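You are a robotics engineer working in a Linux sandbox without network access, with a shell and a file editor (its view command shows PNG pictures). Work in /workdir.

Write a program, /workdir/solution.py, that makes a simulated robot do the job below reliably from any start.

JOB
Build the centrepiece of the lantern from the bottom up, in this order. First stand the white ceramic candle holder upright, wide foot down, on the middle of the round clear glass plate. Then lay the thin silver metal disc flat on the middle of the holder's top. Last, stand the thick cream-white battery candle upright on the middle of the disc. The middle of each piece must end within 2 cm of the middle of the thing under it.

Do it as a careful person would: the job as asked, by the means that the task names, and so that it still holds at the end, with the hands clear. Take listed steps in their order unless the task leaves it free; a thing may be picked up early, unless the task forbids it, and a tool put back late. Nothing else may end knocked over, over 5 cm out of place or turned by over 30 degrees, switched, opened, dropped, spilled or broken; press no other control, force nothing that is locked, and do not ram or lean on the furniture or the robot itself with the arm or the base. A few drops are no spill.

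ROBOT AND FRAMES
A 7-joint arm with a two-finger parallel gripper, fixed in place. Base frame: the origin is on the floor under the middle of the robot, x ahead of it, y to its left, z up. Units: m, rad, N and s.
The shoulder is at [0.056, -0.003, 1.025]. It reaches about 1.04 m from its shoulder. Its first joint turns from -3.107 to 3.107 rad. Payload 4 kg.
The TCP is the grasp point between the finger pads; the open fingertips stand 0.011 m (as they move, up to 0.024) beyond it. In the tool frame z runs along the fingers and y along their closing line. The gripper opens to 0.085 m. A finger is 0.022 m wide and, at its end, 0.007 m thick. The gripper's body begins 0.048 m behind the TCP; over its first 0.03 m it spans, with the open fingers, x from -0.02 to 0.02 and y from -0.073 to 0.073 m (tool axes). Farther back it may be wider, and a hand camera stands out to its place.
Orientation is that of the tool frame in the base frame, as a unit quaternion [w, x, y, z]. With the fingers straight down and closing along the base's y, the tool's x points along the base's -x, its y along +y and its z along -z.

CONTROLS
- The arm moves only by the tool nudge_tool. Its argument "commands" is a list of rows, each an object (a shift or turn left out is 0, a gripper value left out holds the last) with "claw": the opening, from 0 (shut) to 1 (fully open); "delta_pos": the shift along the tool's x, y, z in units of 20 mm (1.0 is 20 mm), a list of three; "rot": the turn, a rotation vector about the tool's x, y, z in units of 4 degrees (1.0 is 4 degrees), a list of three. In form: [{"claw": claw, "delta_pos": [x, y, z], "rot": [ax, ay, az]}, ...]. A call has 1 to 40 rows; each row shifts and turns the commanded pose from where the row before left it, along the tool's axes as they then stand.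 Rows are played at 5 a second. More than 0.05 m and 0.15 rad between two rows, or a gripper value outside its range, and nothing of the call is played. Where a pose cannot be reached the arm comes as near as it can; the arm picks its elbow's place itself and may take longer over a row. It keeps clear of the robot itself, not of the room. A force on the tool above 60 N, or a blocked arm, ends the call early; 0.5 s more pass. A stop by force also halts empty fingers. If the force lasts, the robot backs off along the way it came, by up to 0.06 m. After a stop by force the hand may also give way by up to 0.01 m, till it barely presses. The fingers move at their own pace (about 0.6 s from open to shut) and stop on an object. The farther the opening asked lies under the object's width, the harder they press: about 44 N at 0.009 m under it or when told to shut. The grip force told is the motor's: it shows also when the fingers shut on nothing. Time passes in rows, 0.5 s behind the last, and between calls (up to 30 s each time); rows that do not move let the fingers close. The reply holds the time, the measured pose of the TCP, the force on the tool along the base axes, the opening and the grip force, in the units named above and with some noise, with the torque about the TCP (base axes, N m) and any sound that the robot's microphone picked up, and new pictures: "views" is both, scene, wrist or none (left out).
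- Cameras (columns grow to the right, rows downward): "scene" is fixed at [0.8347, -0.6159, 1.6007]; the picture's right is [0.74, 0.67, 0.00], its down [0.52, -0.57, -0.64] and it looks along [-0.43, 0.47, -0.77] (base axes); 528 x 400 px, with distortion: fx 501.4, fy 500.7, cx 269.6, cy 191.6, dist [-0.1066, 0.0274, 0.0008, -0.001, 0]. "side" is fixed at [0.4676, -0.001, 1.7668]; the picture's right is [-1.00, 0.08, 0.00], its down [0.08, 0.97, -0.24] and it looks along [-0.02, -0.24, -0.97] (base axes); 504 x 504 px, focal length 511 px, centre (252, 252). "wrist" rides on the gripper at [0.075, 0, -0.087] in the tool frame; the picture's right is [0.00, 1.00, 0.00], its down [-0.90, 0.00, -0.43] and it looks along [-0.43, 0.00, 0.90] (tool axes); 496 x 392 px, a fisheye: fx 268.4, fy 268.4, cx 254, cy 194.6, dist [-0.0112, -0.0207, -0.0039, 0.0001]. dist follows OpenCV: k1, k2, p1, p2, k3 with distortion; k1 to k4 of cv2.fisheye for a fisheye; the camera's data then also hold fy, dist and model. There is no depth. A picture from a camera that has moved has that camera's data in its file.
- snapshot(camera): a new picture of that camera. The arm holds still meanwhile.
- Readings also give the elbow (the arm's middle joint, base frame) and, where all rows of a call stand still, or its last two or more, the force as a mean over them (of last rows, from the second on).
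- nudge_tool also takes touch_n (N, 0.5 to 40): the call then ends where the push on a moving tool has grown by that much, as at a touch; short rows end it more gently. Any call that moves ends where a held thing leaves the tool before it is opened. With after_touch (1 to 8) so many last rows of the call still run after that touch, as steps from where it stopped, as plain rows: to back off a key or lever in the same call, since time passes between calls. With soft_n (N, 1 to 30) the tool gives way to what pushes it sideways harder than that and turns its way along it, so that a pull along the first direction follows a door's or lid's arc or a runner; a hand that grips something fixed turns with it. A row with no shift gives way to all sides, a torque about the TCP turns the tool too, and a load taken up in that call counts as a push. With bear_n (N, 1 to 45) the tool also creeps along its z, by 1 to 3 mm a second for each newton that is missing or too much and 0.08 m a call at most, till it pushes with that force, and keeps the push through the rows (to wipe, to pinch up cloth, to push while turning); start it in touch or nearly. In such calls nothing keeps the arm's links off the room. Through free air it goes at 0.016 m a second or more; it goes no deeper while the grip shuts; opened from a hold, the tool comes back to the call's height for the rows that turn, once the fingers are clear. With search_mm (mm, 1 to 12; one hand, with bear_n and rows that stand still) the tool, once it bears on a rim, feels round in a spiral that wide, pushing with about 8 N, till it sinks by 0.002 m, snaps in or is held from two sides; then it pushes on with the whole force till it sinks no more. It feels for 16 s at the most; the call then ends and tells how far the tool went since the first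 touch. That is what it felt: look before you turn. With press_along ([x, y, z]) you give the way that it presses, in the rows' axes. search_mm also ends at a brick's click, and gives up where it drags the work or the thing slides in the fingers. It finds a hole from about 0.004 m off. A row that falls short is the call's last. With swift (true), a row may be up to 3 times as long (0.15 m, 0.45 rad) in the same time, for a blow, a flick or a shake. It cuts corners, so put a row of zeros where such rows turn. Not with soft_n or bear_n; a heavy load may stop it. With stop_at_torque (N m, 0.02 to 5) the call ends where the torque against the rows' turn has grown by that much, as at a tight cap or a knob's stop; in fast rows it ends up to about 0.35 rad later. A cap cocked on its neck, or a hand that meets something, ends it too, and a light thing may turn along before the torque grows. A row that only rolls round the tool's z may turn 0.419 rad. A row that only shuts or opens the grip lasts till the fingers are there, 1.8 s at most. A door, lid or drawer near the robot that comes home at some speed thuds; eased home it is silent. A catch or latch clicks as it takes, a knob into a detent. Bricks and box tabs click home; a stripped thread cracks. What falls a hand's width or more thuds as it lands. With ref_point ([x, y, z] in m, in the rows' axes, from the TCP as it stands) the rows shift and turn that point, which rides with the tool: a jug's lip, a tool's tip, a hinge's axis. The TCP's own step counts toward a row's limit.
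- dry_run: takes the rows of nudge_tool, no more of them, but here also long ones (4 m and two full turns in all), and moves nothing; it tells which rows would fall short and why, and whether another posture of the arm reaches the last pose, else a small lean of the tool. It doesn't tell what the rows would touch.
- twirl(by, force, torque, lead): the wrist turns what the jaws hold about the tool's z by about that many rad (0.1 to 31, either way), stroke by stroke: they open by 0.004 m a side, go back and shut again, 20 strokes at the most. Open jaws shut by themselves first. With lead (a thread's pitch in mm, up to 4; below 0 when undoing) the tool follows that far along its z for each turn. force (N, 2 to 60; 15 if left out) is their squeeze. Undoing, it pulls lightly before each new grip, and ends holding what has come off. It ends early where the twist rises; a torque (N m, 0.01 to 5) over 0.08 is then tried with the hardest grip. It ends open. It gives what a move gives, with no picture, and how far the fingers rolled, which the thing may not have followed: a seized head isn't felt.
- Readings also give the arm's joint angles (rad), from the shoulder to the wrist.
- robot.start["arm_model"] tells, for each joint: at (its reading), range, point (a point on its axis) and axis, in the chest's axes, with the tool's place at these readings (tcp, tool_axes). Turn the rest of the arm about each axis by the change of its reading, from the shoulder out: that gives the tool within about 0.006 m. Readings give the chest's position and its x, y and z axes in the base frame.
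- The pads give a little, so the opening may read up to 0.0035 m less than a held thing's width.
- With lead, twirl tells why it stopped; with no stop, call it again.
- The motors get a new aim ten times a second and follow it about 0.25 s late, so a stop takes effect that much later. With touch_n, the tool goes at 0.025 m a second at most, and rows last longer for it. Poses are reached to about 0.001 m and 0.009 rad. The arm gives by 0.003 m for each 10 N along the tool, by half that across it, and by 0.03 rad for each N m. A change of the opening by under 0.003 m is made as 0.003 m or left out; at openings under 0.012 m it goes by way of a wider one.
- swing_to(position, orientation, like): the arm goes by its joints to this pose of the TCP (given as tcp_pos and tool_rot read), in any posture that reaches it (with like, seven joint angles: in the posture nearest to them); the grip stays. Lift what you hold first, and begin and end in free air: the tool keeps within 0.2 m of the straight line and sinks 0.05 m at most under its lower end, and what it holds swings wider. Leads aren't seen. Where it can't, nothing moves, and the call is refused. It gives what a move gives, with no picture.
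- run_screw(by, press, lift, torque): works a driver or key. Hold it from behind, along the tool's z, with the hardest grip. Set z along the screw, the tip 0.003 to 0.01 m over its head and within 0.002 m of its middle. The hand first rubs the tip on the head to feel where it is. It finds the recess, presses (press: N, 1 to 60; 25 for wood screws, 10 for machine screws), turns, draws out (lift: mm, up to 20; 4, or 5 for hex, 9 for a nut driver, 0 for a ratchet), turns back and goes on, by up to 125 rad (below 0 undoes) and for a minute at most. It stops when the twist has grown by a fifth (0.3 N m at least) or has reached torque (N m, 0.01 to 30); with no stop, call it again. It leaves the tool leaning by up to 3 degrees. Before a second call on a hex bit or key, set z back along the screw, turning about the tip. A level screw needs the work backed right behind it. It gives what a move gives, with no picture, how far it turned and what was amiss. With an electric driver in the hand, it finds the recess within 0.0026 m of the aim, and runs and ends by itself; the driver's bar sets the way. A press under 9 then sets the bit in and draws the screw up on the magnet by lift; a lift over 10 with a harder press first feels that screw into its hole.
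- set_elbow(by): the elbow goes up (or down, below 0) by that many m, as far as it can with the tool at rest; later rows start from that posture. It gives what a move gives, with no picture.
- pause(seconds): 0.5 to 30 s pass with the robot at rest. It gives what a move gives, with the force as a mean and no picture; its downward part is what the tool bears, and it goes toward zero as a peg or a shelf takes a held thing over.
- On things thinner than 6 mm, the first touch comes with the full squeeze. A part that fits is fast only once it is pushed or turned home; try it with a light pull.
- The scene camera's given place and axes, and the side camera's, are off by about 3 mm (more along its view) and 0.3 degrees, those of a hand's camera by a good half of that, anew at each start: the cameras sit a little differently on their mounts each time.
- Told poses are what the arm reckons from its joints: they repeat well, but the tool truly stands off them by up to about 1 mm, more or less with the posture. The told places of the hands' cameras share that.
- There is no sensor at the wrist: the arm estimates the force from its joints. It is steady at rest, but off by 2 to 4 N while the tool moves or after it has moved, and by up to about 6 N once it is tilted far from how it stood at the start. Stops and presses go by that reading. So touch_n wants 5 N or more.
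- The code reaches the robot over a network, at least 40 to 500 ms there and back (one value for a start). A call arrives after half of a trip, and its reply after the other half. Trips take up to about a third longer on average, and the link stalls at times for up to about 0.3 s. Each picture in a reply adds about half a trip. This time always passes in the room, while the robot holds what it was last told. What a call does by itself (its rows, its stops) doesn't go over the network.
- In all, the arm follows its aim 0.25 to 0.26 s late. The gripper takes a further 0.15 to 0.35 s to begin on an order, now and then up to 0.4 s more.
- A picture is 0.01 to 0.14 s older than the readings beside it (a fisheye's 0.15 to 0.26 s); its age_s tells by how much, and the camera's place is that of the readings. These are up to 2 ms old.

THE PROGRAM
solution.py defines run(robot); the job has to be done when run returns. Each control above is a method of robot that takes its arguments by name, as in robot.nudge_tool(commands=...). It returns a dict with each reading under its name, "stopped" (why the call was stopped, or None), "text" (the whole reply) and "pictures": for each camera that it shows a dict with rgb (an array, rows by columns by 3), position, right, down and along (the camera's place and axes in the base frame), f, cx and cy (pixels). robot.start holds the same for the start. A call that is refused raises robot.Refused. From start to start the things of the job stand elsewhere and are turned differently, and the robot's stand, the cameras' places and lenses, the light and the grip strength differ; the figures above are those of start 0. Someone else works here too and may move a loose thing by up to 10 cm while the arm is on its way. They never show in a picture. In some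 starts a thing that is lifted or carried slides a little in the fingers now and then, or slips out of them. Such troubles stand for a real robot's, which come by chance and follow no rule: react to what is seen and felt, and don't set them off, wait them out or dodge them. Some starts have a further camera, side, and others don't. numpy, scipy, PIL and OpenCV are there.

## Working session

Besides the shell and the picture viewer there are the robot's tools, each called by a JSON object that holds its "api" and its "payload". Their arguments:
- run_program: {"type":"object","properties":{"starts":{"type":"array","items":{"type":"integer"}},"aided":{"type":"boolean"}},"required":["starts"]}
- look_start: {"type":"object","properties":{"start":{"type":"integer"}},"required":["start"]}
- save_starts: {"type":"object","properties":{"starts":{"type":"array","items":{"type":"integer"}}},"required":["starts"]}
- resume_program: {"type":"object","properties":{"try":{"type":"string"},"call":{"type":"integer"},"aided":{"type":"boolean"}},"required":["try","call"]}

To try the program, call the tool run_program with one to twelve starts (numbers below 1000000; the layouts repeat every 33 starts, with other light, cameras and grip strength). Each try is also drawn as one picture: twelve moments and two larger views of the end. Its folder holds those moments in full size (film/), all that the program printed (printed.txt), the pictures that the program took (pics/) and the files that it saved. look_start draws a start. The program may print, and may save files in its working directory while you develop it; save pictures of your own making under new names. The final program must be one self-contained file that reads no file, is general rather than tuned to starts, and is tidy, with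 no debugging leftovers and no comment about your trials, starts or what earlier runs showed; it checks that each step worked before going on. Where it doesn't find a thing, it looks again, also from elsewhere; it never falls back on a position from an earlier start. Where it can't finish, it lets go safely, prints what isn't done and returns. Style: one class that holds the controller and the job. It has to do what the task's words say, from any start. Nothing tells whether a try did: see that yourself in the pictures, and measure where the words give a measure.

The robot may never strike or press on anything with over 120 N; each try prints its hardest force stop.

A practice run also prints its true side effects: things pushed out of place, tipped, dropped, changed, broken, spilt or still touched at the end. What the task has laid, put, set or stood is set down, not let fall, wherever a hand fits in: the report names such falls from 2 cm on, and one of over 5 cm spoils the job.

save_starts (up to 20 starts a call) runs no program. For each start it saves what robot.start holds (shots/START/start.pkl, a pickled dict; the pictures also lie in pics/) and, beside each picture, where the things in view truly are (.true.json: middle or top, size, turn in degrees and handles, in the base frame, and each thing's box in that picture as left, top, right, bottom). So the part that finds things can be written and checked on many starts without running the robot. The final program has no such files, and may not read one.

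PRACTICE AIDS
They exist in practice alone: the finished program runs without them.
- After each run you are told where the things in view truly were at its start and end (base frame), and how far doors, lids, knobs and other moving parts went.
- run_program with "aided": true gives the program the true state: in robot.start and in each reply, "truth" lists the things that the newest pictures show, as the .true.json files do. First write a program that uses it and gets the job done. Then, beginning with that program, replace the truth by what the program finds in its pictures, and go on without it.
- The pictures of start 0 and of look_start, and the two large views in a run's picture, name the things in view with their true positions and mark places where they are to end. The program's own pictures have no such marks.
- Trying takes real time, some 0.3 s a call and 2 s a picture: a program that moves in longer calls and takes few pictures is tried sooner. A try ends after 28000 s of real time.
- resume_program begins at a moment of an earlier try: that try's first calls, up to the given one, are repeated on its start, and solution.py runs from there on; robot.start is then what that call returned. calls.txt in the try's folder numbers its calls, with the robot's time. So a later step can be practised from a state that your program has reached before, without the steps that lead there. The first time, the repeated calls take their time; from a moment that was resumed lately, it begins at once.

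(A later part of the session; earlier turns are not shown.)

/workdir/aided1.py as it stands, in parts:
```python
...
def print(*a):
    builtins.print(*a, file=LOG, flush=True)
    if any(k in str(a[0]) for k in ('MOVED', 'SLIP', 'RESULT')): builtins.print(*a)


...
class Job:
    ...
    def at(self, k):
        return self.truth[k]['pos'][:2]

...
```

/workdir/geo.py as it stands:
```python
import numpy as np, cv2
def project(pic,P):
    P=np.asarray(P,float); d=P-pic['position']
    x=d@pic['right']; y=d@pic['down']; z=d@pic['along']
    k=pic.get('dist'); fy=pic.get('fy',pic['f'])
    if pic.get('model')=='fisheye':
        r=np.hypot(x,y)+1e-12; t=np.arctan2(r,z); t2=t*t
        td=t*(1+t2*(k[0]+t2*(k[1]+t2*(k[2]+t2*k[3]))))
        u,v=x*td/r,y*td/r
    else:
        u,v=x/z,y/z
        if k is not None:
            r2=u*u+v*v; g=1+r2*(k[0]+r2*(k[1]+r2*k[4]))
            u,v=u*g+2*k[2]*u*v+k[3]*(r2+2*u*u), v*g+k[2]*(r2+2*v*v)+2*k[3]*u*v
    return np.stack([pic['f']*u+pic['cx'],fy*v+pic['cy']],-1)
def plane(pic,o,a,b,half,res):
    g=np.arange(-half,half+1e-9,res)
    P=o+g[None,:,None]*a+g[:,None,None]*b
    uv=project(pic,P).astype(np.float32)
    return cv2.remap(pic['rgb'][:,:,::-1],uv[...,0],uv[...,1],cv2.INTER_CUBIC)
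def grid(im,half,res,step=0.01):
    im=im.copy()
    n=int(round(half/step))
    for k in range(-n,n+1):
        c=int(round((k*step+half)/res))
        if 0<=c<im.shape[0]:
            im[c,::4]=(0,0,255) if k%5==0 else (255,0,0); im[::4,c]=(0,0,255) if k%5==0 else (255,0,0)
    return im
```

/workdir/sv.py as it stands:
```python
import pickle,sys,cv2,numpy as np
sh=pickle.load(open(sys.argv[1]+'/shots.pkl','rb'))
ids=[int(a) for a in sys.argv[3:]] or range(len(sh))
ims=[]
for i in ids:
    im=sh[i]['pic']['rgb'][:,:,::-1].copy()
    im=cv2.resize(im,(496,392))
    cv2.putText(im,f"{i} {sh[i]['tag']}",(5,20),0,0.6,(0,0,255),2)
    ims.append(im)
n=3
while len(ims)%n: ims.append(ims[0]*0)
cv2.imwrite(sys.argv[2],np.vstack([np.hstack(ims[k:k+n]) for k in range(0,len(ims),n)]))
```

{"api": "run_program", "payload": {"starts": [0,2,7], "aided": true}}

```text
start 0: the program ran to its end; ended at 284 s after 161 calls; force stops 0; side effects: none; picture: runs/009_start0/film.png
truly, at the start (base frame, m): candle holder middle [0.566, -0.347, 0.818], turned -29.0 degrees; round glass plate top [0.651, -0.03, 0.764], turned 0.0 degrees; metal disc middle [0.413, -0.478, 0.762], turned -120.0 degrees; battery candle middle [0.691, -0.254, 0.811], turned -77.0 degrees; metal disc top [0.413, -0.478, 0.763], turned -120.0 degrees; small wooden block middle [0.655, -0.355, 0.765], turned 80.0 degrees; small wooden block middle [0.65, -0.46, 0.765], turned -12.0 degrees; adhesive tube cap middle [0.387, 0.047, 0.779], turned -9.0 degrees
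truly, at the end (base frame, m): candle holder middle [0.566, -0.347, 0.818], turned -29.0 degrees; round glass plate top [0.651, -0.03, 0.764], turned 0.0 degrees; metal disc middle [0.421, -0.487, 0.762], turned -122.0 degrees; battery candle middle [0.692, -0.254, 0.811], turned -86.0 degrees; metal disc top [0.421, -0.487, 0.763], turned -122.0 degrees; wooden finial middle [0.74, -0.36, 0.785], turned 0.0 degrees; small wooden block middle [0.655, -0.355, 0.765], turned 80.0 degrees; small wooden block middle [0.688, -0.425, 0.765], turned 8.0 degrees; wooden slat middle [0.791, -0.105, 0.773], turned 96.0 degrees; spare glue stick middle [0.865, -0.356, 0.77], turned 93.0 degrees; spare glue stick middle [0.866, -0.369, 0.77], turned 94.0 degrees; small wooden block middle [0.65, -0.46, 0.765], turned -12.0 degrees; glue stick tray middle [0.865, -0.375, 0.768], turned 4.0 degrees; spare glue stick middle [0.866, -0.382, 0.77], turned 94.0 degrees; small wooden block middle [0.745, -0.465, 0.765], turned 30.0 degrees; spare glue stick middle [0.866, -0.396, 0.77], turned 94.0 degrees
SLIP disc after 17.8
SLIP disc after 1.7
SLIP disc after 6.8
SLIP disc after 4.3
SLIP disc after 5.8
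SLIP disc after 9.5
SLIP disc after 5.6
RESULT candle [(0, 0, 0, -8), (0, 0, 0, -7), (0, 1, 0, -8), (0, 0, 0, -8), (0, 0, 0, -9), (0, 0, 0, -9), (0, 0, 0, -9), (0, 0, 0, -9)]
RESULT candle [(0, 0, 0, -39), (0, 0, 0, -39), (0, 0, 1, -40), (0, 0, 0, -39), (0, 0, 0, -39), (0, 1, 0, -39), (0, 1, 0, -41), (0, 0, 0, -42)]

start 2: the program ran to its end; ended at 204 s after 91 calls; force stops 0; side effects: none; picture: runs/009_start2/film.png
truly, at the start (base frame, m): candle holder middle [0.108, -0.481, 0.818], turned -113.0 degrees; round glass plate top [0.475, -0.446, 0.764], turned -45.0 degrees; metal disc middle [0.004, -0.605, 0.762], turned -164.0 degrees; battery candle middle [0.328, -0.634, 0.811], turned 156.0 degrees; metal disc top [0.004, -0.605, 0.763], turned -164.0 degrees; wooden slat middle [0.403, -0.304, 0.773], turned 56.0 degrees; adhesive tube cap middle [0.342, -0.205, 0.779], turned -54.0 degrees; craft adhesive tube middle [0.393, -0.168, 0.771], turned -54.0 degrees; round glass plate middle [0.475, -0.446, 0.762], turned -45.0 degrees; wooden slat middle [0.601, -0.368, 0.773], turned -50.0 degrees; wooden slat middle [0.607, -0.342, 0.773], turned -50.0 degrees
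truly, at the end (base frame, m): candle holder middle [0.11, -0.471, 0.818], turned -110.0 degrees; round glass plate top [0.475, -0.446, 0.764], turned -45.0 degrees; metal disc middle [0.038, -0.553, 0.762], turned -163.0 degrees; battery candle middle [0.328, -0.634, 0.811], turned 156.0 degrees; metal disc top [0.038, -0.553, 0.763], turned -163.0 degrees; wooden finial middle [0.304, -0.742, 0.785], turned -45.0 degrees; small wooden block middle [0.248, -0.679, 0.765], turned 35.0 degrees; small wooden block middle [0.222, -0.752, 0.765], turned -37.0 degrees; wooden slat middle [0.521, -0.598, 0.773], turned 51.0 degrees; small wooden block middle [0.17, -0.749, 0.765], turned -57.0 degrees; spare glue stick middle [0.395, -0.828, 0.77], turned 48.0 degrees; spare glue stick middle [0.387, -0.838, 0.77], turned 49.0 degrees; small wooden block middle [0.234, -0.82, 0.765], turned -15.0 degrees; glue stick tray middle [0.382, -0.841, 0.768], turned -41.0 degrees; spare glue stick middle [0.378, -0.847, 0.77], turned 49.0 degrees; spare glue stick middle [0.368, -0.857, 0.77], turned 49.0 degrees
truly, parts that move: glue gun stand turns from 0 (shut) to 120 (open) degrees: -0 at the start, -0 to -0 on the way, -0 at the end
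   MOVED disc [ 0.007 -0.6    0.762] [ 0.038 -0.554  0.762] 0 tcp [0.007, -0.5782, 0.8209] 5.7
RESULT disc held 76.9
RESULT candle [(0, 0, -1, -9), (0, 0, -1, -9), (0, 0, 0, -8), (0, 0, 0, -8), (0, 0, 0, -8), (0, 0, 0, -9), (0, 0, 0, -9), (0, 0, 0, -9)]
RESULT candle [(0, 0, 0, -8), (0, 0, 0, -9), (0, 1, 0, -8), (0, 0, 0, -9), (0, 0, 0, -8), (0, 0, 0, -9), (0, 0, 0, -9), (0, 0, 0, -9)]

start 7: the program ran to its end; ended at 245 s after 127 calls; force stops 0; side effects: none; picture: runs/009_start7/film.png
truly, at the start (base frame, m): candle holder middle [0.387, -0.429, 0.818], turned 12.0 degrees; round glass plate top [0.651, -0.03, 0.764], turned 0.0 degrees; metal disc middle [0.538, -0.429, 0.762], turned 108.0 degrees; battery candle middle [0.69, -0.258, 0.811], turned 47.0 degrees; metal disc top [0.538, -0.429, 0.763], turned 108.0 degrees
truly, at the end (base frame, m): candle holder middle [0.387, -0.429, 0.818], turned 12.0 degrees; round glass plate top [0.651, -0.03, 0.764], turned 0.0 degrees; metal disc middle [0.557, -0.392, 0.762], turned 108.0 degrees; battery candle middle [0.691, -0.258, 0.811], turned 41.0 degrees; metal disc top [0.557, -0.392, 0.763], turned 108.0 degrees; wooden finial middle [0.74, -0.36, 0.785], turned 0.0 degrees; small wooden block middle [0.655, -0.355, 0.765], turned 80.0 degrees; small wooden block middle [0.688, -0.425, 0.765], turned 8.0 degrees; wooden slat middle [0.791, -0.105, 0.773], turned 96.0 degrees; spare glue stick middle [0.865, -0.356, 0.77], turned 93.0 degrees; spare glue stick middle [0.866, -0.369, 0.77], turned 94.0 degrees; small wooden block middle [0.65, -0.46, 0.765], turned -12.0 degrees; glue stick tray middle [0.865, -0.375, 0.768], turned 4.0 degrees; spare glue stick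 middle [0.866, -0.382, 0.77], turned 94.0 degrees; small wooden block middle [0.745, -0.465, 0.765], turned 30.0 degrees; spare glue stick middle [0.866, -0.396, 0.77], turned 94.0 degrees
truly, parts that move: battery candle button slides from 0 (shut) to 3 (open) mm: -0 at the start, -0 to -0 on the way, -0 at the end
SLIP disc after 16.9
SLIP disc after 12.2
SLIP disc after 4.4
RESULT disc held 45.1
RESULT candle [(0, 0, 0, -9), (0, 0, -1, -9), (0, 0, 0, -9), (0, 0, 0, -9), (0, 0, 0, -8), (0, 0, 0, -8), (0, 0, 0, -8), (0, 1, 0, -9)]
RESULT candle [(0, -1, 1, -10), (0, -1, 1, -9), (0, -1, 0, -9), (1, -1, 1, -9), (0, -1, 1, -13), (0, -1, 1, -13), (0, -1, 0, -13), (1, -1, 1, -13)]
```

```bash
cd /workdir; cat > sv2.py <<'E'
import pickle,sys,cv2,numpy as np
out=sys.argv[1]; tags=sys.argv[2].split(','); W,H=310,245
rows=[]
for d in sys.argv[3:]:
    sh=pickle.load(open(d+'/shots.pkl','rb')); row=[]
    for t in tags:
        c=[s for s in sh if s['tag']==t and s['cam']=='wrist']
        im=cv2.resize(c[0]['pic']['rgb'][:,:,::-1],(W,H),interpolation=cv2.INTER_AREA) if c else np.zeros((H,W,3),np.uint8)
        cv2.putText(im,d.split('start')[-1]+' '+t,(5,15),0,0.5,(0,0,255),1); row.append(im)
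    rows.append(np.hstack(row))
cv2.imwrite(out,np.vstack(rows))
E
python3 sv2.py v/a.png survey,holder_high,holder_over,disc_hover,disc_stage runs/008_start{3,7,9,4}; python3 sv2.py v/b.png holder_back,disc_top,disc_placed,candle_hover,candle_stage runs/008_start{3,7,9}
```

```text
(no output)
```

View /workdir/v/a.png

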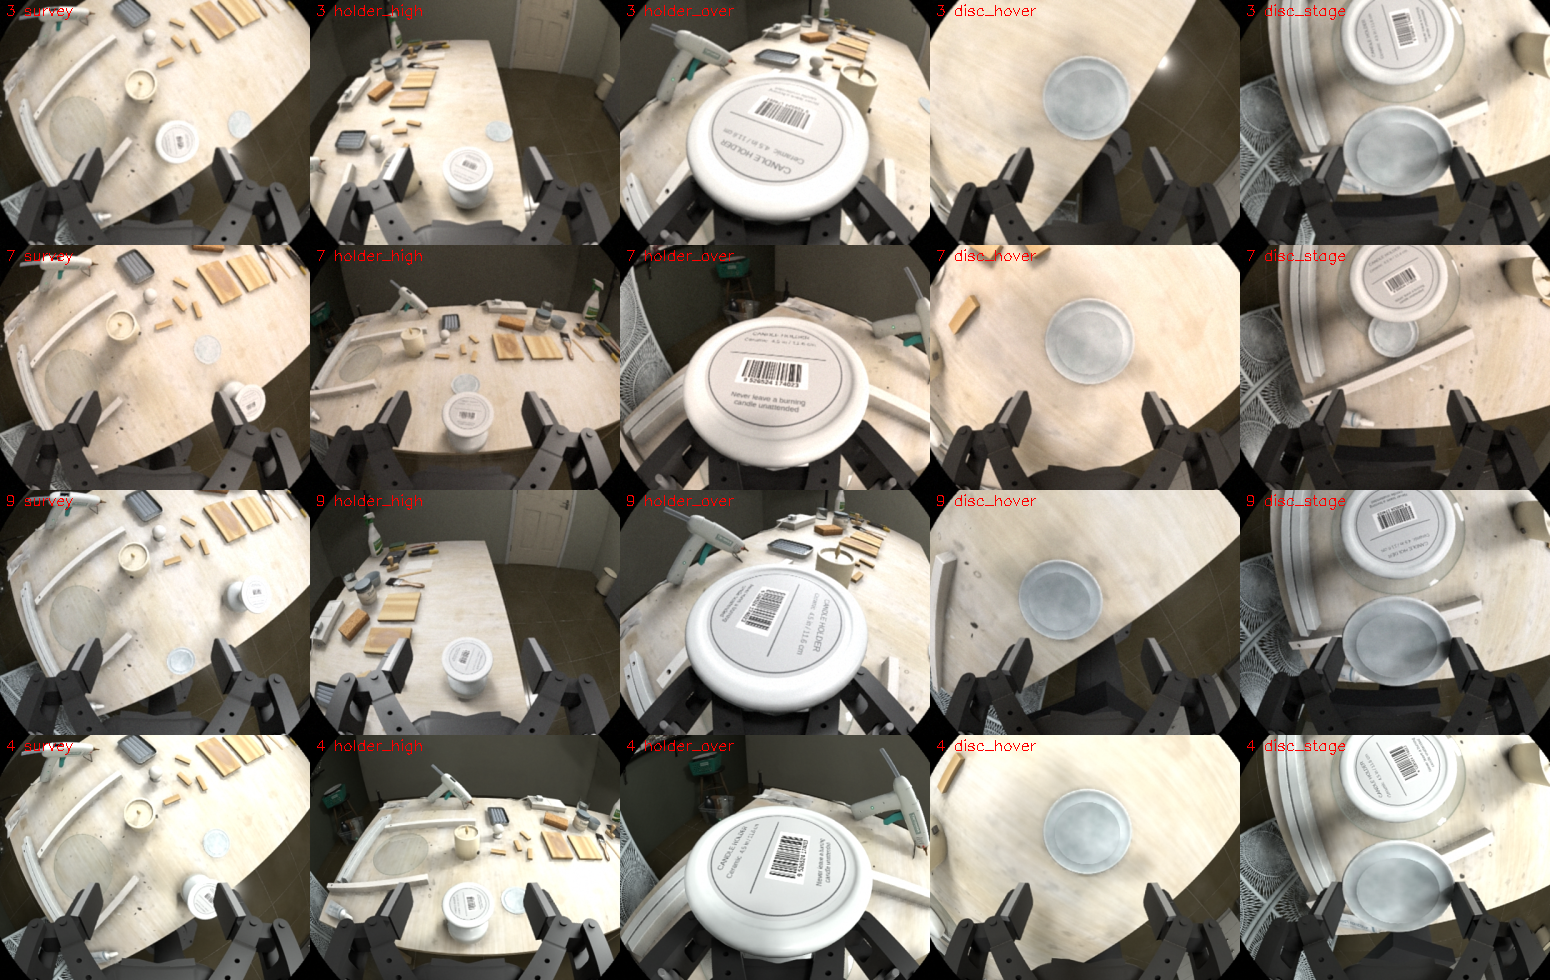

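View /workdir/v/b.png

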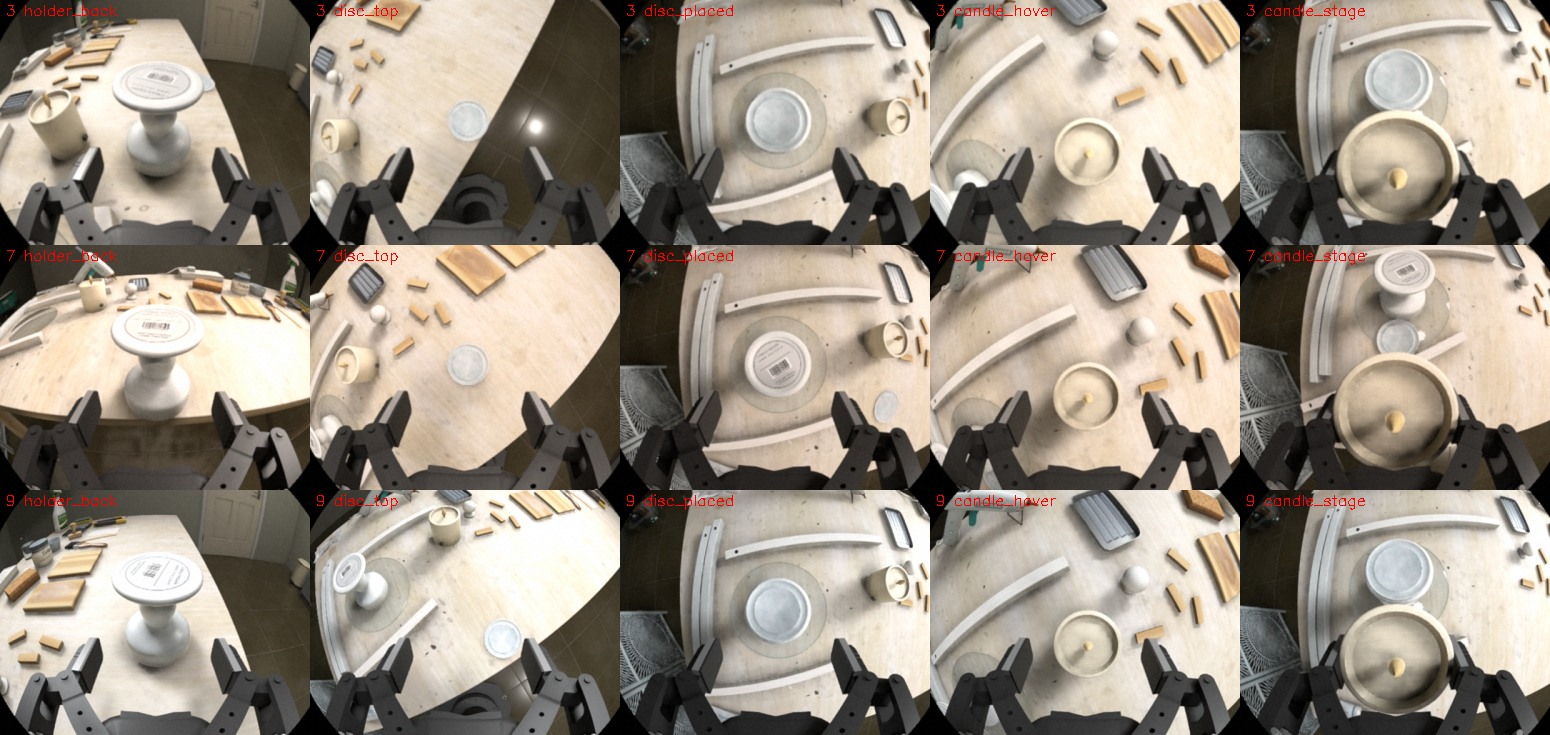

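{"api": "save_starts", "payload": {"starts": [100,101,102,103,104,105,106,107,108,109,110,111,112,113,114,115,116,117,118,119]}}

```text
shots/100: start.pkl, pics/000_scene.true.json, pics/000_wrist.true.json, pics/000_side.true.json
shots/101: start.pkl, pics/000_scene.true.json, pics/000_wrist.true.json, pics/000_side.true.json
shots/102: start.pkl, pics/000_scene.true.json, pics/000_wrist.true.json, pics/000_side.true.json
shots/103: start.pkl, pics/000_scene.true.json, pics/000_wrist.true.json, pics/000_side.true.json
shots/104: start.pkl, pics/000_scene.true.json, pics/000_wrist.true.json, pics/000_side.true.json
shots/105: start.pkl, pics/000_scene.true.json, pics/000_wrist.true.json, pics/000_side.true.json
shots/106: start.pkl, pics/000_scene.true.json, pics/000_wrist.true.json, pics/000_side.true.json
shots/107: start.pkl, pics/000_scene.true.json, pics/000_wrist.true.json, pics/000_side.true.json
shots/108: start.pkl, pics/000_scene.true.json, pics/000_wrist.true.json, pics/000_side.true.json
shots/109: start.pkl, pics/000_scene.true.json, pics/000_wrist.true.json, pics/000_side.true.json
shots/110: start.pkl, pics/000_scene.true.json, pics/000_wrist.true.json, pics/000_side.true.json
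shots/111: start.pkl, pics/000_scene.true.json, pics/000_wrist.true.json, pics/000_side.true.json
shots/112: start.pkl, pics/000_scene.true.json, pics/000_wrist.true.json, pics/000_side.true.json
shots/113: start.pkl, pics/000_scene.true.json, pics/000_wrist.true.json, pics/000_side.true.json
shots/114: start.pkl, pics/000_scene.true.json, pics/000_wrist.true.json, pics/000_side.true.json
shots/115: start.pkl, pics/000_scene.true.json, pics/000_wrist.true.json, pics/000_side.true.json
shots/116: start.pkl, pics/000_scene.true.json, pics/000_wrist.true.json, pics/000_side.true.json
shots/117: start.pkl, pics/000_scene.true.json, pics/000_wrist.true.json, pics/000_side.true.json
shots/118: start.pkl, pics/000_scene.true.json, pics/000_wrist.true.json, pics/000_side.true.json
shots/119: start.pkl, pics/000_scene.true.json, pics/000_wrist.true.json, pics/000_side.true.json
```

{"api": "save_starts", "payload": {"starts": [120,121,122,123,124,125,126,127,128,129,130,131,132,5133,5134,5135,5136,5137,5138,5139]}}

```text
shots/120: start.pkl, pics/000_scene.true.json, pics/000_wrist.true.json, pics/000_side.true.json
shots/121: start.pkl, pics/000_scene.true.json, pics/000_wrist.true.json, pics/000_side.true.json
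shots/122: start.pkl, pics/000_scene.true.json, pics/000_wrist.true.json, pics/000_side.true.json
shots/123: start.pkl, pics/000_scene.true.json, pics/000_wrist.true.json, pics/000_side.true.json
shots/124: start.pkl, pics/000_scene.true.json, pics/000_wrist.true.json, pics/000_side.true.json
shots/125: start.pkl, pics/000_scene.true.json, pics/000_wrist.true.json, pics/000_side.true.json
shots/126: start.pkl, pics/000_scene.true.json, pics/000_wrist.true.json, pics/000_side.true.json
shots/127: start.pkl, pics/000_scene.true.json, pics/000_wrist.true.json, pics/000_side.true.json
shots/128: start.pkl, pics/000_scene.true.json, pics/000_wrist.true.json, pics/000_side.true.json
shots/129: start.pkl, pics/000_scene.true.json, pics/000_wrist.true.json, pics/000_side.true.json
shots/130: start.pkl, pics/000_scene.true.json, pics/000_wrist.true.json, pics/000_side.true.json
shots/131: start.pkl, pics/000_scene.true.json, pics/000_wrist.true.json, pics/000_side.true.json
shots/132: start.pkl, pics/000_scene.true.json, pics/000_wrist.true.json, pics/000_side.true.json
shots/5133: start.pkl, pics/000_scene.true.json, pics/000_wrist.true.json, pics/000_side.true.json
shots/5134: start.pkl, pics/000_scene.true.json, pics/000_wrist.true.json, pics/000_side.true.json
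shots/5135: start.pkl, pics/000_scene.true.json, pics/000_wrist.true.json, pics/000_side.true.json
shots/5136: start.pkl, pics/000_scene.true.json, pics/000_wrist.true.json, pics/000_side.true.json
shots/5137: start.pkl, pics/000_scene.true.json, pics/000_wrist.true.json, pics/000_side.true.json
shots/5138: start.pkl, pics/000_scene.true.json, pics/000_wrist.true.json, pics/000_side.true.json
shots/5139: start.pkl, pics/000_scene.true.json, pics/000_wrist.true.json, pics/000_side.true.json
```

```bash
cd /workdir; cat > data.py <<'E'
import pickle,json,glob,numpy as np
NAMES = {'holder': 'candle holder', 'disc': 'metal disc', 'candle': 'battery candle', 'plate': 'round glass plate'}
def starts():
    for i in sorted(int(p.split('/')[1]) for p in glob.glob('/workdir/shots/*'[9:])):
        s=pickle.load(open(f'shots/{i}/start.pkl','rb')); th={}
        for f in glob.glob(f'shots/{i}/pics/*.true.json'):
            for t in json.load(open(f))['things']:
                for k,n in NAMES.items():
                    if t['name']==n and ('centre' in t or k=='plate'): th[k]=np.array((t.get('centre') or t['top'])[:2])
        yield i,s,th
def shots(pat='runs/00[78]_*'):
    for d in sorted(glob.glob(pat)):
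        try: sh=pickle.load(open(d+'/shots.pkl','rb'))
        except Exception: continue
        for n,s in enumerate(sh):
            s['id']=f"{d[5:]}:{n}:{s['tag']}"
            yield s
E
cat > st1.py <<'E'
from data import *; from geo import *
RING={'holder':(.0445,.114),'disc':(.0415,.003),'candle':(.036,.08),'plate':(.1,.004)}
def feat(rgb):
    l=np.log(rgb.astype(np.float32)+8)
    return np.dstack([l.mean(2),(l[...,0]+l[...,1])/2-l[...,2],l[...,1]-l[...,0]])
def samp(pic,F,c,rs):
    a=np.linspace(0,2*np.pi,60,endpoint=False)
    P=c+np.array(rs)[:,None,None]*np.stack([np.cos(a),np.sin(a),0*a],-1)
    uv=project(pic,P).astype(np.float32)
    return cv2.remap(F,uv[...,0],uv[...,1],cv2.INTER_LINEAR,borderValue=(np.nan,)*3).reshape(-1,3)
res={}
def add(g,pic,k,xy):
    F=feat(pic['rgb']); r,h=RING[k]; c=np.array([*xy,.76+h])
    i=samp(pic,F,c,np.linspace(.4,.9,6)*r); o=samp(pic,F,c,r+np.linspace(.008,.04,6))
    if np.isnan(i).any(): return
    i=np.median(i,0); o=o[o[:,0]>i[0]-.5]
    if i[0]<4.5: return
    o=np.median(o,0)
    res.setdefault((k,g),[]).append([*(i-o),*o])
for i,s,th in starts():
    for cam in ('scene','side'):
        for k in RING: add(cam,s['pictures'][cam],k,th[k])
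for s in shots():
    for k in RING:
        if s['cam']=='wrist' and s['tag'] in (k+'_top',k+'_hover',k+'_high','survey'): add('wrist',s['pic'],k,s['truth'][k]['pos'][:2])
np.set_printoptions(precision=3,suppress=True,linewidth=200)
for k in sorted(res):
    a=np.array(res[k]); print(k,len(a),*[np.percentile(a[:,j],[0,5,50,95,100]) for j in range(3)],'tab yel',np.percentile(a[:,4],[0,50,100]))
E
python3 st1.py
```

```text
('candle', 'scene') 73 [-0.035 -0.021  0.051  0.172  0.218] [-0.018  0.006  0.037  0.057  0.06 ] [-0.013 -0.011 -0.003  0.006  0.035] tab yel [-0.011  0.085  0.179]
('candle', 'side') 73 [0.038 0.064 0.107 0.144 0.156] [0.01  0.024 0.05  0.067 0.07 ] [-0.017 -0.016 -0.009  0.005  0.043] tab yel [-0.099  0.084  0.156]
('candle', 'wrist') 28 [-0.037 -0.035  0.025  0.114  0.119] [0.012 0.018 0.046 0.068 0.07 ] [-0.014 -0.013 -0.005  0.014  0.021] tab yel [0.012 0.082 0.149]
('disc', 'scene') 73 [-0.148 -0.033 -0.007  0.022  0.039] [-0.144 -0.142 -0.126 -0.103 -0.089] [0.051 0.063 0.075 0.082 0.088] tab yel [0.038 0.101 0.187]
('disc', 'side') 73 [-0.085 -0.013  0.008  0.038  0.056] [-0.148 -0.145 -0.132 -0.11  -0.106] [0.064 0.067 0.08  0.087 0.09 ] tab yel [-0.057  0.103  0.171]
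('disc', 'wrist') 40 [-0.12  -0.119 -0.     0.07   0.072] [-0.15  -0.149 -0.123 -0.092 -0.015] [0.01  0.039 0.075 0.093 0.094] tab yel [0.011 0.103 0.16 ]
('holder', 'scene') 73 [-0.094  0.011  0.091  0.239  0.304] [-0.112 -0.101 -0.087 -0.026 -0.023] [-0.005  0.     0.039  0.047  0.064] tab yel [0.013 0.085 0.181]
('holder', 'side') 73 [0.028 0.056 0.098 0.168 0.241] [-0.112 -0.108 -0.096 -0.084 -0.08 ] [0.033 0.039 0.046 0.052 0.053] tab yel [-0.083  0.096  0.158]
('holder', 'wrist') 32 [0.029 0.055 0.08  0.158 0.212] [-0.108 -0.104 -0.093 -0.077 -0.054] [0.011 0.024 0.041 0.047 0.049] tab yel [0.036 0.091 0.157]
('plate', 'scene') 73 [-0.064 -0.053 -0.019  0.021  0.047] [-0.041 -0.021 -0.016 -0.012 -0.007] [0.016 0.017 0.02  0.022 0.031] tab yel [0.014 0.089 0.18 ]
('plate', 'side') 73 [-0.066 -0.027 -0.007  0.027  0.034] [-0.022 -0.021 -0.018 -0.014 -0.008] [0.017 0.019 0.021 0.022 0.024] tab yel [-0.067  0.096  0.157]
('plate', 'wrist') 20 [-0.032 -0.03   0.015  0.029  0.033] [-0.023 -0.022 -0.018 -0.016 -0.015] [0.018 0.018 0.02  0.021 0.022] tab yel [0.049 0.093 0.165]
```

```bash
cd /workdir; cat > vis.py <<'E'
import cv2, numpy as np
from geo import project
TABLE=0.76
# kind: rings (radius, weight), height, colour (yellow, green), spread
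LOOK={'holder':((0.0445,0.031),0.114,(-0.093,0.043),0.035),
      'disc':((0.0415,),0.003,(-0.128,0.076),0.04),
      'candle':((0.036,0.031),0.08,(0.045,-0.005),0.04),
      'plate':((0.1,),0.004,(-0.018,0.02),0.02)}
def tones(pic):
    if 'tones' not in pic:
        l=np.log(cv2.GaussianBlur(pic['rgb'].astype(np.float32),(0,0),0.7)+8)
        pic['tones']=np.dstack([l.mean(2),(l[...,0]+l[...,1])/2-l[...,2],l[...,1]-l[...,0]])
    return pic['tones']
def sample(pic,P):
    uv=project(pic,P).astype(np.float32)
    d=P-pic['position']
    uv[d@pic['along']<0.45*np.linalg.norm(d,axis=-1)]=-9
    return cv2.remap(tones(pic),uv[...,0],uv[...,1],cv2.INTER_LINEAR,borderValue=(np.nan,)*3)
def grid(c,half,res):
    n=int(half/res); g=np.arange(-n,n+1)*res
    return np.asarray(c,float)+np.stack([*np.meshgrid(g,g),np.zeros((2*n+1,)*2)],-1)
def edges(pic,P):
    im=cv2.GaussianBlur(sample(pic,P)*np.float32([1,1.5,1.5]),(0,0),0.8)
    gy,gx=np.gradient(im,axis=(0,1))
    E=(gx*gx+gy*gy).sum(2)
    if np.isnan(E).all(): return np.zeros(E.shape+(2,),np.float32)
    floor=3*np.nanpercentile(E,35)+1e-7
    return np.nan_to_num(np.dstack([(gx*gx-gy*gy).sum(2),2*(gx*gy).sum(2)])/(E+floor)[...,None])
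def match(field,pts,nrm,res):
    n=int(np.abs(pts).max()/res)+2
    K=np.zeros((2*n+1,2*n+1,2),np.float32)
    ij=np.round(pts/res).astype(int)+n
    np.add.at(K,(ij[:,1],ij[:,0]),np.column_stack([np.cos(2*nrm),np.sin(2*nrm)])/len(nrm))
    return sum(cv2.filter2D(field[...,k],-1,K[...,k],borderType=cv2.BORDER_CONSTANT) for k in (0,1))
A=np.linspace(0,2*np.pi,360,endpoint=False); CIRC=np.stack([np.cos(A),np.sin(A),0*A],-1)
def rings(radii): return np.concatenate([r*CIRC[:,:2] for r in radii]),np.tile(A,len(radii))
def tint(pic,c,r):
    i=sample(pic,c+np.linspace(.4,.9,6)[:,None,None]*r*CIRC[::6]).reshape(-1,3)
    o=sample(pic,c+(r+np.linspace(.008,.045,6))[:,None,None]*CIRC[::6]).reshape(-1,3)
    i=i[np.isfinite(i[:,0])]
    if len(i)<150: return None
    i=np.median(i,0); o=o[o[:,0]>i[0]-.6]
    if len(o)<40 or i[0]<4.3: return None
    return i-np.median(o,0)
def spot(pic,kind,xy,reach,res,z=None,n=12):
    radii,h,col,spread=LOOK[kind]
    P=grid([*xy,TABLE+h if z is None else z],reach+radii[0]+4*res,res)
    S=match(edges(pic,P),*rings(radii),res)
    S[np.linalg.norm(P[...,:2]-xy,axis=-1)>reach]=0
    k=2*int(0.012/res)+1
    ys,xs=np.nonzero((S==cv2.dilate(S,np.ones((k,k),np.uint8)))&(S>0.1))
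    out=[]
    for j in np.argsort(-S[ys,xs])[:n]:
        c=P[ys[j],xs[j]]; t=tint(pic,c,radii[0])
        if t is None: continue
        w=1/(1+(np.linalg.norm(t[1:]-col)/spread)**4+(max(0,abs(t[0])-0.15)/0.2)**2)
        out.append((S[ys[j],xs[j]]*w,c,S[ys[j],xs[j]],t))
    return sorted(out,key=lambda t:-t[0])
E
cat > t1.py <<'E'
from data import *; from vis import *
import time
res={}
def ev(g,name,pic,k,xy):
    o=spot(pic,k,np.array([0.3,-0.35]),0.7,0.0025,n=25)
    tr=[c for c in o if np.linalg.norm(c[1][:2]-xy)<0.02]; fa=[c for c in o if np.linalg.norm(c[1][:2]-xy)>=0.02]
    t=tr[0][0] if tr else 0; f=fa[0][0] if fa else 0
    res.setdefault((k,g),[]).append((t,f,np.linalg.norm(tr[0][1][:2]-xy)*1000 if tr else 0))
    if t<f+0.08: print(name,g,k,'true %.2f false %.2f'%(t,f),np.round(tr[0][2:3],2) if tr else '',np.round(tr[0][3],2) if tr else '','|',np.round(fa[0][1][:2]-xy,2) if fa else '')
t0=time.time()
for i,s,th in starts():
    for cam in ('scene','side'):
        for k in LOOK: ev(cam,i,s['pictures'][cam],k,th[k])
print(time.time()-t0)
np.set_printoptions(precision=2,suppress=True,linewidth=200)
for k in sorted(res):
    a=np.array(res[k]); print(k,len(a),'true',np.percentile(a[:,0],[0,5,50]),'false',np.percentile(a[:,1],[50,95,100]),'err',np.percentile(a[:,2],[50,95,100]))
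E
python3 t1.py
```

```text
1 scene holder true 0.16 false 0.45 [0.42] [ 0.06 -0.06  0.02] | [-0.14  0.22]
6 scene holder true 0.10 false 0.46 [0.71] [-0.1  -0.05  0.01] | [-0.09 -0.19]
7 scene disc true 0.32 false 0.32 [0.83] [ 0.01 -0.09  0.05] | [0.35 0.06]
9 scene holder true 0.37 false 0.63 [0.63] [ 0.06 -0.07  0.02] | [0.06 0.28]
12 scene holder true 0.00 false 0.46   | [ 0.17 -0.14]
14 side candle true 0.15 false 0.21 [0.78] [0.13 0.01 0.04] | [-0.64  0.56]
15 scene holder true 0.35 false 0.40 [0.61] [ 0.31 -0.09  0.03] | [-0.12 -0.05]
15 scene plate true 0.37 false 0.36 [0.37] [-0.01 -0.02  0.02] | [-0.04  0.  ]
16 scene holder true 0.00 false 0.43   | [-0.09  0.03]
18 scene holder true 0.47 false 0.46 [0.61] [ 0.05 -0.07  0.03] | [-0.12  0.06]
22 scene holder true 0.40 false 0.33 [0.6] [ 0.05 -0.07  0.03] | [0.23 0.1 ]
22 scene candle true 0.19 false 0.26 [0.65] [ 0.04 -0.    0.01] | [0.22 0.64]
23 scene holder true 0.19 false 0.44 [0.71] [ 0.03 -0.06  0.01] | [ 0.35 -0.43]
23 side holder true 0.42 false 0.35 [0.42] [ 0.1  -0.1   0.04] | [-0.01 -0.03]
24 scene holder true 0.50 false 0.44 [0.53] [ 0.06 -0.08  0.04] | [0.24 0.17]
28 scene holder true 0.09 false 0.30 [0.46] [ 0.15 -0.05  0.01] | [0.05 0.05]
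31 scene plate true 0.38 false 0.45 [0.38] [-0.05 -0.02  0.02] | [0.2  0.25]
102 scene holder true 0.51 false 0.44 [0.6] [ 0.24 -0.1   0.04] | [-0.05 -0.06]
105 scene holder true 0.00 false 0.48   | [-0.03 -0.23]
106 scene holder true 0.00 false 0.41   | [0.26 0.07]
108 scene holder true 0.29 false 0.29 [0.36] [ 0.05 -0.08  0.03] | [-0.05  0.3 ]
109 scene holder true 0.45 false 0.44 [0.47] [ 0.06 -0.08  0.04] | [ 0.37 -0.19]
114 scene holder true 0.40 false 0.49 [0.68] [ 0.28 -0.08  0.02] | [-0.11 -0.09]
114 scene candle true 0.31 false 0.38 [0.5] [0.18 0.01 0.  ] | [-0.08 -0.06]
114 scene plate true 0.13 false 0.31 [0.4] [ 0.03 -0.04  0.03] | [ 0.01 -0.04]
115 scene holder true 0.36 false 0.31 [0.54] [ 0.29 -0.09  0.03] | [-0.13 -0.02]
115 scene plate true 0.00 false 0.24   | [0.06 0.12]
117 scene holder true 0.50 false 0.45 [0.58] [ 0.03 -0.07  0.03] | [-0.1   0.07]
118 scene holder true 0.19 false 0.35 [0.48] [ 0.05 -0.06  0.02] | [ 0.37 -0.15]
122 scene disc true 0.50 false 0.48 [0.86] [ 0.02 -0.1   0.06] | [ 0.26 -0.23]
127 scene holder true 0.00 false 0.40   | [-0.04  0.11]
127 scene candle true 0.02 false 0.33 [0.41] [ 0.1  -0.04  0.  ] | [-0.06 -0.01]
130 scene disc true 0.46 false 0.48 [0.74] [-0.02 -0.1   0.05] | [0.12 0.1 ]
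130 scene candle true 0.10 false 0.17 [0.6] [0.1  0.   0.04] | [0.22 0.58]
132 scene candle true 0.34 false 0.35 [0.55] [0.08 0.01 0.  ] | [ 0.02 -0.07]
5133 scene holder true 0.42 false 0.39 [0.46] [ 0.05 -0.07  0.04] | [ 0.11 -0.22]
5136 side plate true 0.49 false 0.44 [0.49] [ 0.02 -0.02  0.02] | [-0.36 -0.1 ]
5138 scene holder true 0.00 false 0.50   | [ 0.11 -0.17]
54.59116220474243
('candle', 'scene') 73 true [0.02 0.32 0.62] false [0.32 0.39 0.42] err [ 4.74 11.3  14.98]
('candle', 'side') 73 true [0.15 0.61 0.71] false [0.22 0.36 0.44] err [ 4.3   8.71 10.05]
('disc', 'scene') 73 true [0.32 0.53 0.81] false [0.23 0.44 0.48] err [ 4.74 10.   12.08]
('disc', 'side') 73 true [0.55 0.74 0.85] false [0.29 0.45 0.57] err [3.04 6.02 8.06]
('holder', 'scene') 73 true [0.   0.   0.51] false [0.39 0.49 0.63] err [ 4.03 10.63 17.92]
('holder', 'side') 73 true [0.42 0.5  0.64] false [0.28 0.37 0.42] err [ 3.2   6.67 18.72]
('plate', 'scene') 73 true [0.   0.33 0.55] false [0.23 0.34 0.45] err [ 4.3  10.65 15.52]
('plate', 'side') 73 true [0.29 0.43 0.56] false [0.21 0.31 0.44] err [2.92 6.58 8.6 ]
```

```bash
cd /workdir; cat >> vis.py <<'E'
def fit(pic,c,radii,window=0.0025):
    c=np.array(c,float); ring=CIRC[::4]
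    px=np.linalg.norm(c-pic['position'])/pic['f']
    offs=np.linspace(-1,1,25)*max(window,2*px)
    design=np.concatenate([np.column_stack([ring[:,:2],np.full(len(ring),r)]) for r in radii])
    for it in range(4):
        prof=np.concatenate([sample(pic,c+(r+offs)[:,None,None]*ring) for r in radii],1)
        g=np.linalg.norm(np.gradient(prof*[1,1.5,1.5],axis=0),axis=2)
        ok=np.isfinite(g).all(0)
        if ok.sum()<20: return c,0,0
        g=np.nan_to_num(g)*np.exp(-0.5*(offs/offs[-1])**2)[:,None]
        w=np.maximum(g-0.6*g.max(0),0)
        d=(offs@w)/(w.sum(0)+1e-12)
        s=np.zeros(3); tol=max(0.0004,0.6*px)
        for k in (3,2,1,1,1):
            wt=ok/(1+((d-design@s)/(k*tol))**2)
            s=np.linalg.lstsq(design*wt[:,None],d*wt,rcond=None)[0]
        c=pic['position']+(c+[s[0],s[1],0]-pic['position'])/(1+s[2])
    good=ok&(np.abs(d-design@s)<1.5*tol)
    return c,good.mean(),ok.mean()
E
cat > t2.py <<'E'
from data import *; from vis import *
import sys
res={}
TAGS={'holder':['survey','holder_top','holder_high','holder_back','holder_at','holder_lift','holder_over','holder_placed'],
'disc':['survey','disc_top','disc_hover','disc_low','disc_slid','disc_lift','disc_placed','candle_stage'],
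'candle':['survey','candle_top','candle_hover','candle_at','candle_lift','candle_stage','candle_placed'],'plate':['survey','plate_top','holder_placed','disc_placed','candle_placed']}
HALF={'holder':.058,'disc':.002,'candle':.051,'plate':0.004}
for s in shots():
    if s['cam']!='wrist' or ('start8' in s['id'] or 'start7' in s['id']) and s['tag'] in ('disc_placed','candle_stage','candle_placed'): continue
    for k in TAGS:
        if s['tag'] not in TAGS[k] or k not in s['truth']: continue
        t=s['truth'][k]; pic=s['pic']
        base=t['foot_top_z'][0] if 'foot_top_z' in t else .76
        T=np.array([*t['pos'][:2],base+LOOK[k][1]])
        px=np.linalg.norm(T-pic['position'])/pic['f']; r=max(0.0008,1.1*px)
        o=spot(pic,k,T[:2]+[.004,-.003],min(0.3,150*r),r,z=T[2]+0.002)
        tr=[c for c in o if np.linalg.norm(c[1][:2]-T[:2])<0.015]; fa=[c for c in o if np.linalg.norm(c[1][:2]-T[:2])>=0.015]
        if not tr: print('miss',k,s['id']); continue
        c,q,seen=fit(pic,tr[0][1],LOOK[k][0])
        qf=fit(pic,fa[0][1],LOOK[k][0])[1] if fa else 0
        e=s['R'][:,1]; h=np.cross([0,0,1],e)
        res.setdefault((k,s['tag']),[]).append([tr[0][2],tr[0][0],fa[0][0] if fa else 0,q,qf,(c-T)@h*1000,(c-T)@e*1000,(c-T)[2]*1000])
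np.set_printoptions(precision=2,suppress=True,linewidth=220)
for k in res:
    a=np.array(res[k]); print('%-7s%-14s'%k,len(a),'ring min %.2f  score min %.2f med %.2f false max %.2f | q min %.2f falseq max %.2f | fwd %.1f±%.1f lat %.1f±%.1f z %.1f±%.1f'%(a[:,0].min(),a[:,1].min(),np.median(a[:,1]),a[:,2].max(),a[:,3].min(),a[:,4].max(),a[:,5].mean(),a[:,5].std(),a[:,6].mean(),a[:,6].std(),a[:,7].mean(),a[:,7].std()))
for k in [('holder','holder_at'),('disc','disc_hover'),('disc','disc_slid'),('candle','candle_hover')]: print(k,np.array(res[k])[:,6])
E
python3 t2.py
```

```text
miss disc 008_start7:35:disc_lift
holder survey         10 ring min 0.38  score min 0.07 med 0.57 false max 0.51 | q min 0.77 falseq max 0.89 | fwd 1.8±3.1 lat -2.7±2.0 z 5.0±3.2
disc   survey         10 ring min 0.79  score min 0.23 med 0.72 false max 0.12 | q min 0.86 falseq max 0.90 | fwd 0.5±2.8 lat 2.0±2.3 z -11.3±3.5
candle survey         10 ring min 0.69  score min 0.38 med 0.69 false max 0.25 | q min 0.64 falseq max 0.77 | fwd -0.8±3.5 lat -2.2±1.7 z -4.1±9.2
plate  survey         10 ring min 0.34  score min 0.34 med 0.44 false max 0.30 | q min 0.88 falseq max 0.86 | fwd 1.8±2.2 lat -0.1±1.7 z 4.2±1.6
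plate  plate_top      10 ring min 0.65  score min 0.65 med 0.74 false max 0.20 | q min 0.98 falseq max 0.81 | fwd 0.9±2.1 lat -1.8±1.8 z 1.6±1.5
holder holder_top     11 ring min 0.72  score min 0.71 med 0.75 false max 0.35 | q min 0.75 falseq max 0.84 | fwd 0.4±1.4 lat -0.8±1.8 z 2.8±2.1
holder holder_high    11 ring min 0.63  score min 0.57 med 0.66 false max 0.26 | q min 0.69 falseq max 0.76 | fwd -1.3±2.4 lat -2.1±1.3 z 4.0±2.9
holder holder_back    11 ring min 0.57  score min 0.38 med 0.49 false max 0.09 | q min 0.58 falseq max 0.62 | fwd -1.3±2.2 lat -1.0±1.3 z 1.8±1.5
holder holder_at      10 ring min 0.43  score min 0.39 med 0.62 false max 0.02 | q min 0.42 falseq max 0.51 | fwd -1.1±2.2 lat -0.9±2.2 z 2.2±1.3
holder holder_lift    10 ring min 0.43  score min 0.41 med 0.58 false max 0.01 | q min 0.52 falseq max 0.55 | fwd 0.3±2.3 lat -1.4±2.3 z 1.5±1.5
holder holder_over    10 ring min 0.50  score min 0.26 med 0.49 false max 0.01 | q min 0.37 falseq max 0.43 | fwd 0.2±3.3 lat -0.3±1.8 z 2.5±1.4
holder holder_placed  9 ring min 0.70  score min 0.69 med 0.75 false max 0.02 | q min 0.68 falseq max 0.67 | fwd -0.1±1.8 lat -1.7±1.3 z 6.2±1.3
plate  holder_placed  9 ring min 0.60  score min 0.02 med 0.03 false max 0.36 | q min 0.98 falseq max 0.74 | fwd 0.5±2.1 lat -1.3±1.5 z 2.0±1.4
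disc   disc_top       15 ring min 0.83  score min 0.75 med 0.87 false max 0.11 | q min 0.87 falseq max 0.94 | fwd -0.2±1.6 lat -0.9±1.6 z -6.8±4.3
disc   disc_hover     15 ring min 0.38  score min 0.37 med 0.82 false max 0.00 | q min 0.59 falseq max 0.64 | fwd -0.4±2.1 lat 0.3±3.4 z -1.4±1.8
disc   disc_low       14 ring min 0.52  score min 0.52 med 0.74 false max 0.02 | q min 0.58 falseq max 0.57 | fwd -0.4±2.0 lat -0.4±1.2 z -0.4±1.2
disc   disc_slid      14 ring min 0.43  score min 0.01 med 0.67 false max 0.29 | q min 0.56 falseq max 0.60 | fwd -0.3±1.8 lat -0.5±1.3 z 0.1±1.0
disc   disc_lift      13 ring min 0.58  score min 0.57 med 0.80 false max 0.04 | q min 0.66 falseq max 0.57 | fwd 0.2±2.5 lat -0.4±1.2 z 1.2±1.1
disc   disc_placed    8 ring min 0.62  score min 0.62 med 0.87 false max 0.06 | q min 0.61 falseq max 0.60 | fwd -0.1±3.1 lat 1.3±4.7 z 0.4±5.6
plate  disc_placed    8 ring min 0.64  score min 0.00 med 0.01 false max 0.35 | q min 0.98 falseq max 0.69 | fwd 1.3±2.0 lat -1.4±1.4 z 2.3±1.7
candle candle_top     9 ring min 0.74  score min 0.28 med 0.76 false max 0.23 | q min 0.83 falseq max 0.71 | fwd 0.5±1.6 lat -0.9±1.4 z 3.3±1.5
candle candle_hover   9 ring min 0.68  score min 0.67 med 0.71 false max 0.24 | q min 0.69 falseq max 0.62 | fwd 0.4±1.4 lat -0.5±1.3 z 2.5±1.0
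candle candle_at      9 ring min 0.71  score min 0.51 med 0.64 false max 0.25 | q min 0.41 falseq max 0.57 | fwd -0.5±1.9 lat -0.4±1.2 z 3.0±0.8
candle candle_lift    9 ring min 0.66  score min 0.48 med 0.59 false max 0.28 | q min 0.36 falseq max 0.55 | fwd -0.4±1.9 lat -0.4±1.2 z 3.2±1.2
disc   candle_stage   7 ring min 0.78  score min 0.78 med 0.90 false max 0.00 | q min 0.81 falseq max 0.67 | fwd -0.4±3.8 lat -0.3±1.0 z 1.5±4.3
candle candle_stage   7 ring min 0.61  score min 0.18 med 0.33 false max 0.15 | q min 0.34 falseq max 0.49 | fwd -0.1±1.9 lat -0.9±1.6 z 3.2±0.8
candle candle_placed  7 ring min 0.74  score min 0.73 med 0.75 false max 0.27 | q min 0.76 falseq max 0.59 | fwd 0.9±1.7 lat -0.3±1.1 z 1.4±1.8
plate  candle_placed  7 ring min 0.57  score min 0.01 med 0.01 false max 0.33 | q min 0.99 falseq max 0.67 | fwd 0.9±2.2 lat -1.3±1.4 z 2.5±1.9
('holder', 'holder_at') [-2.13  2.2  -1.14 -3.16 -1.   -2.24 -0.18 -2.97  4.02 -2.73]
('disc', 'disc_hover') [-2.1  -2.13  2.24  0.67 -1.27 -0.27 -0.73 -1.14 -1.71 -1.02  0.47  0.84  0.44 12.31 -1.7 ]
('disc', 'disc_slid') [-2.07 -1.58  2.23  0.65 -0.18 -0.16 -0.86 -1.51 -1.85 -2.1   0.75  0.85  0.07 -1.37]
('candle', 'candle_hover') [-2.61  2.37  0.25  0.2  -0.69 -0.63 -1.51 -0.37 -1.32]
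```

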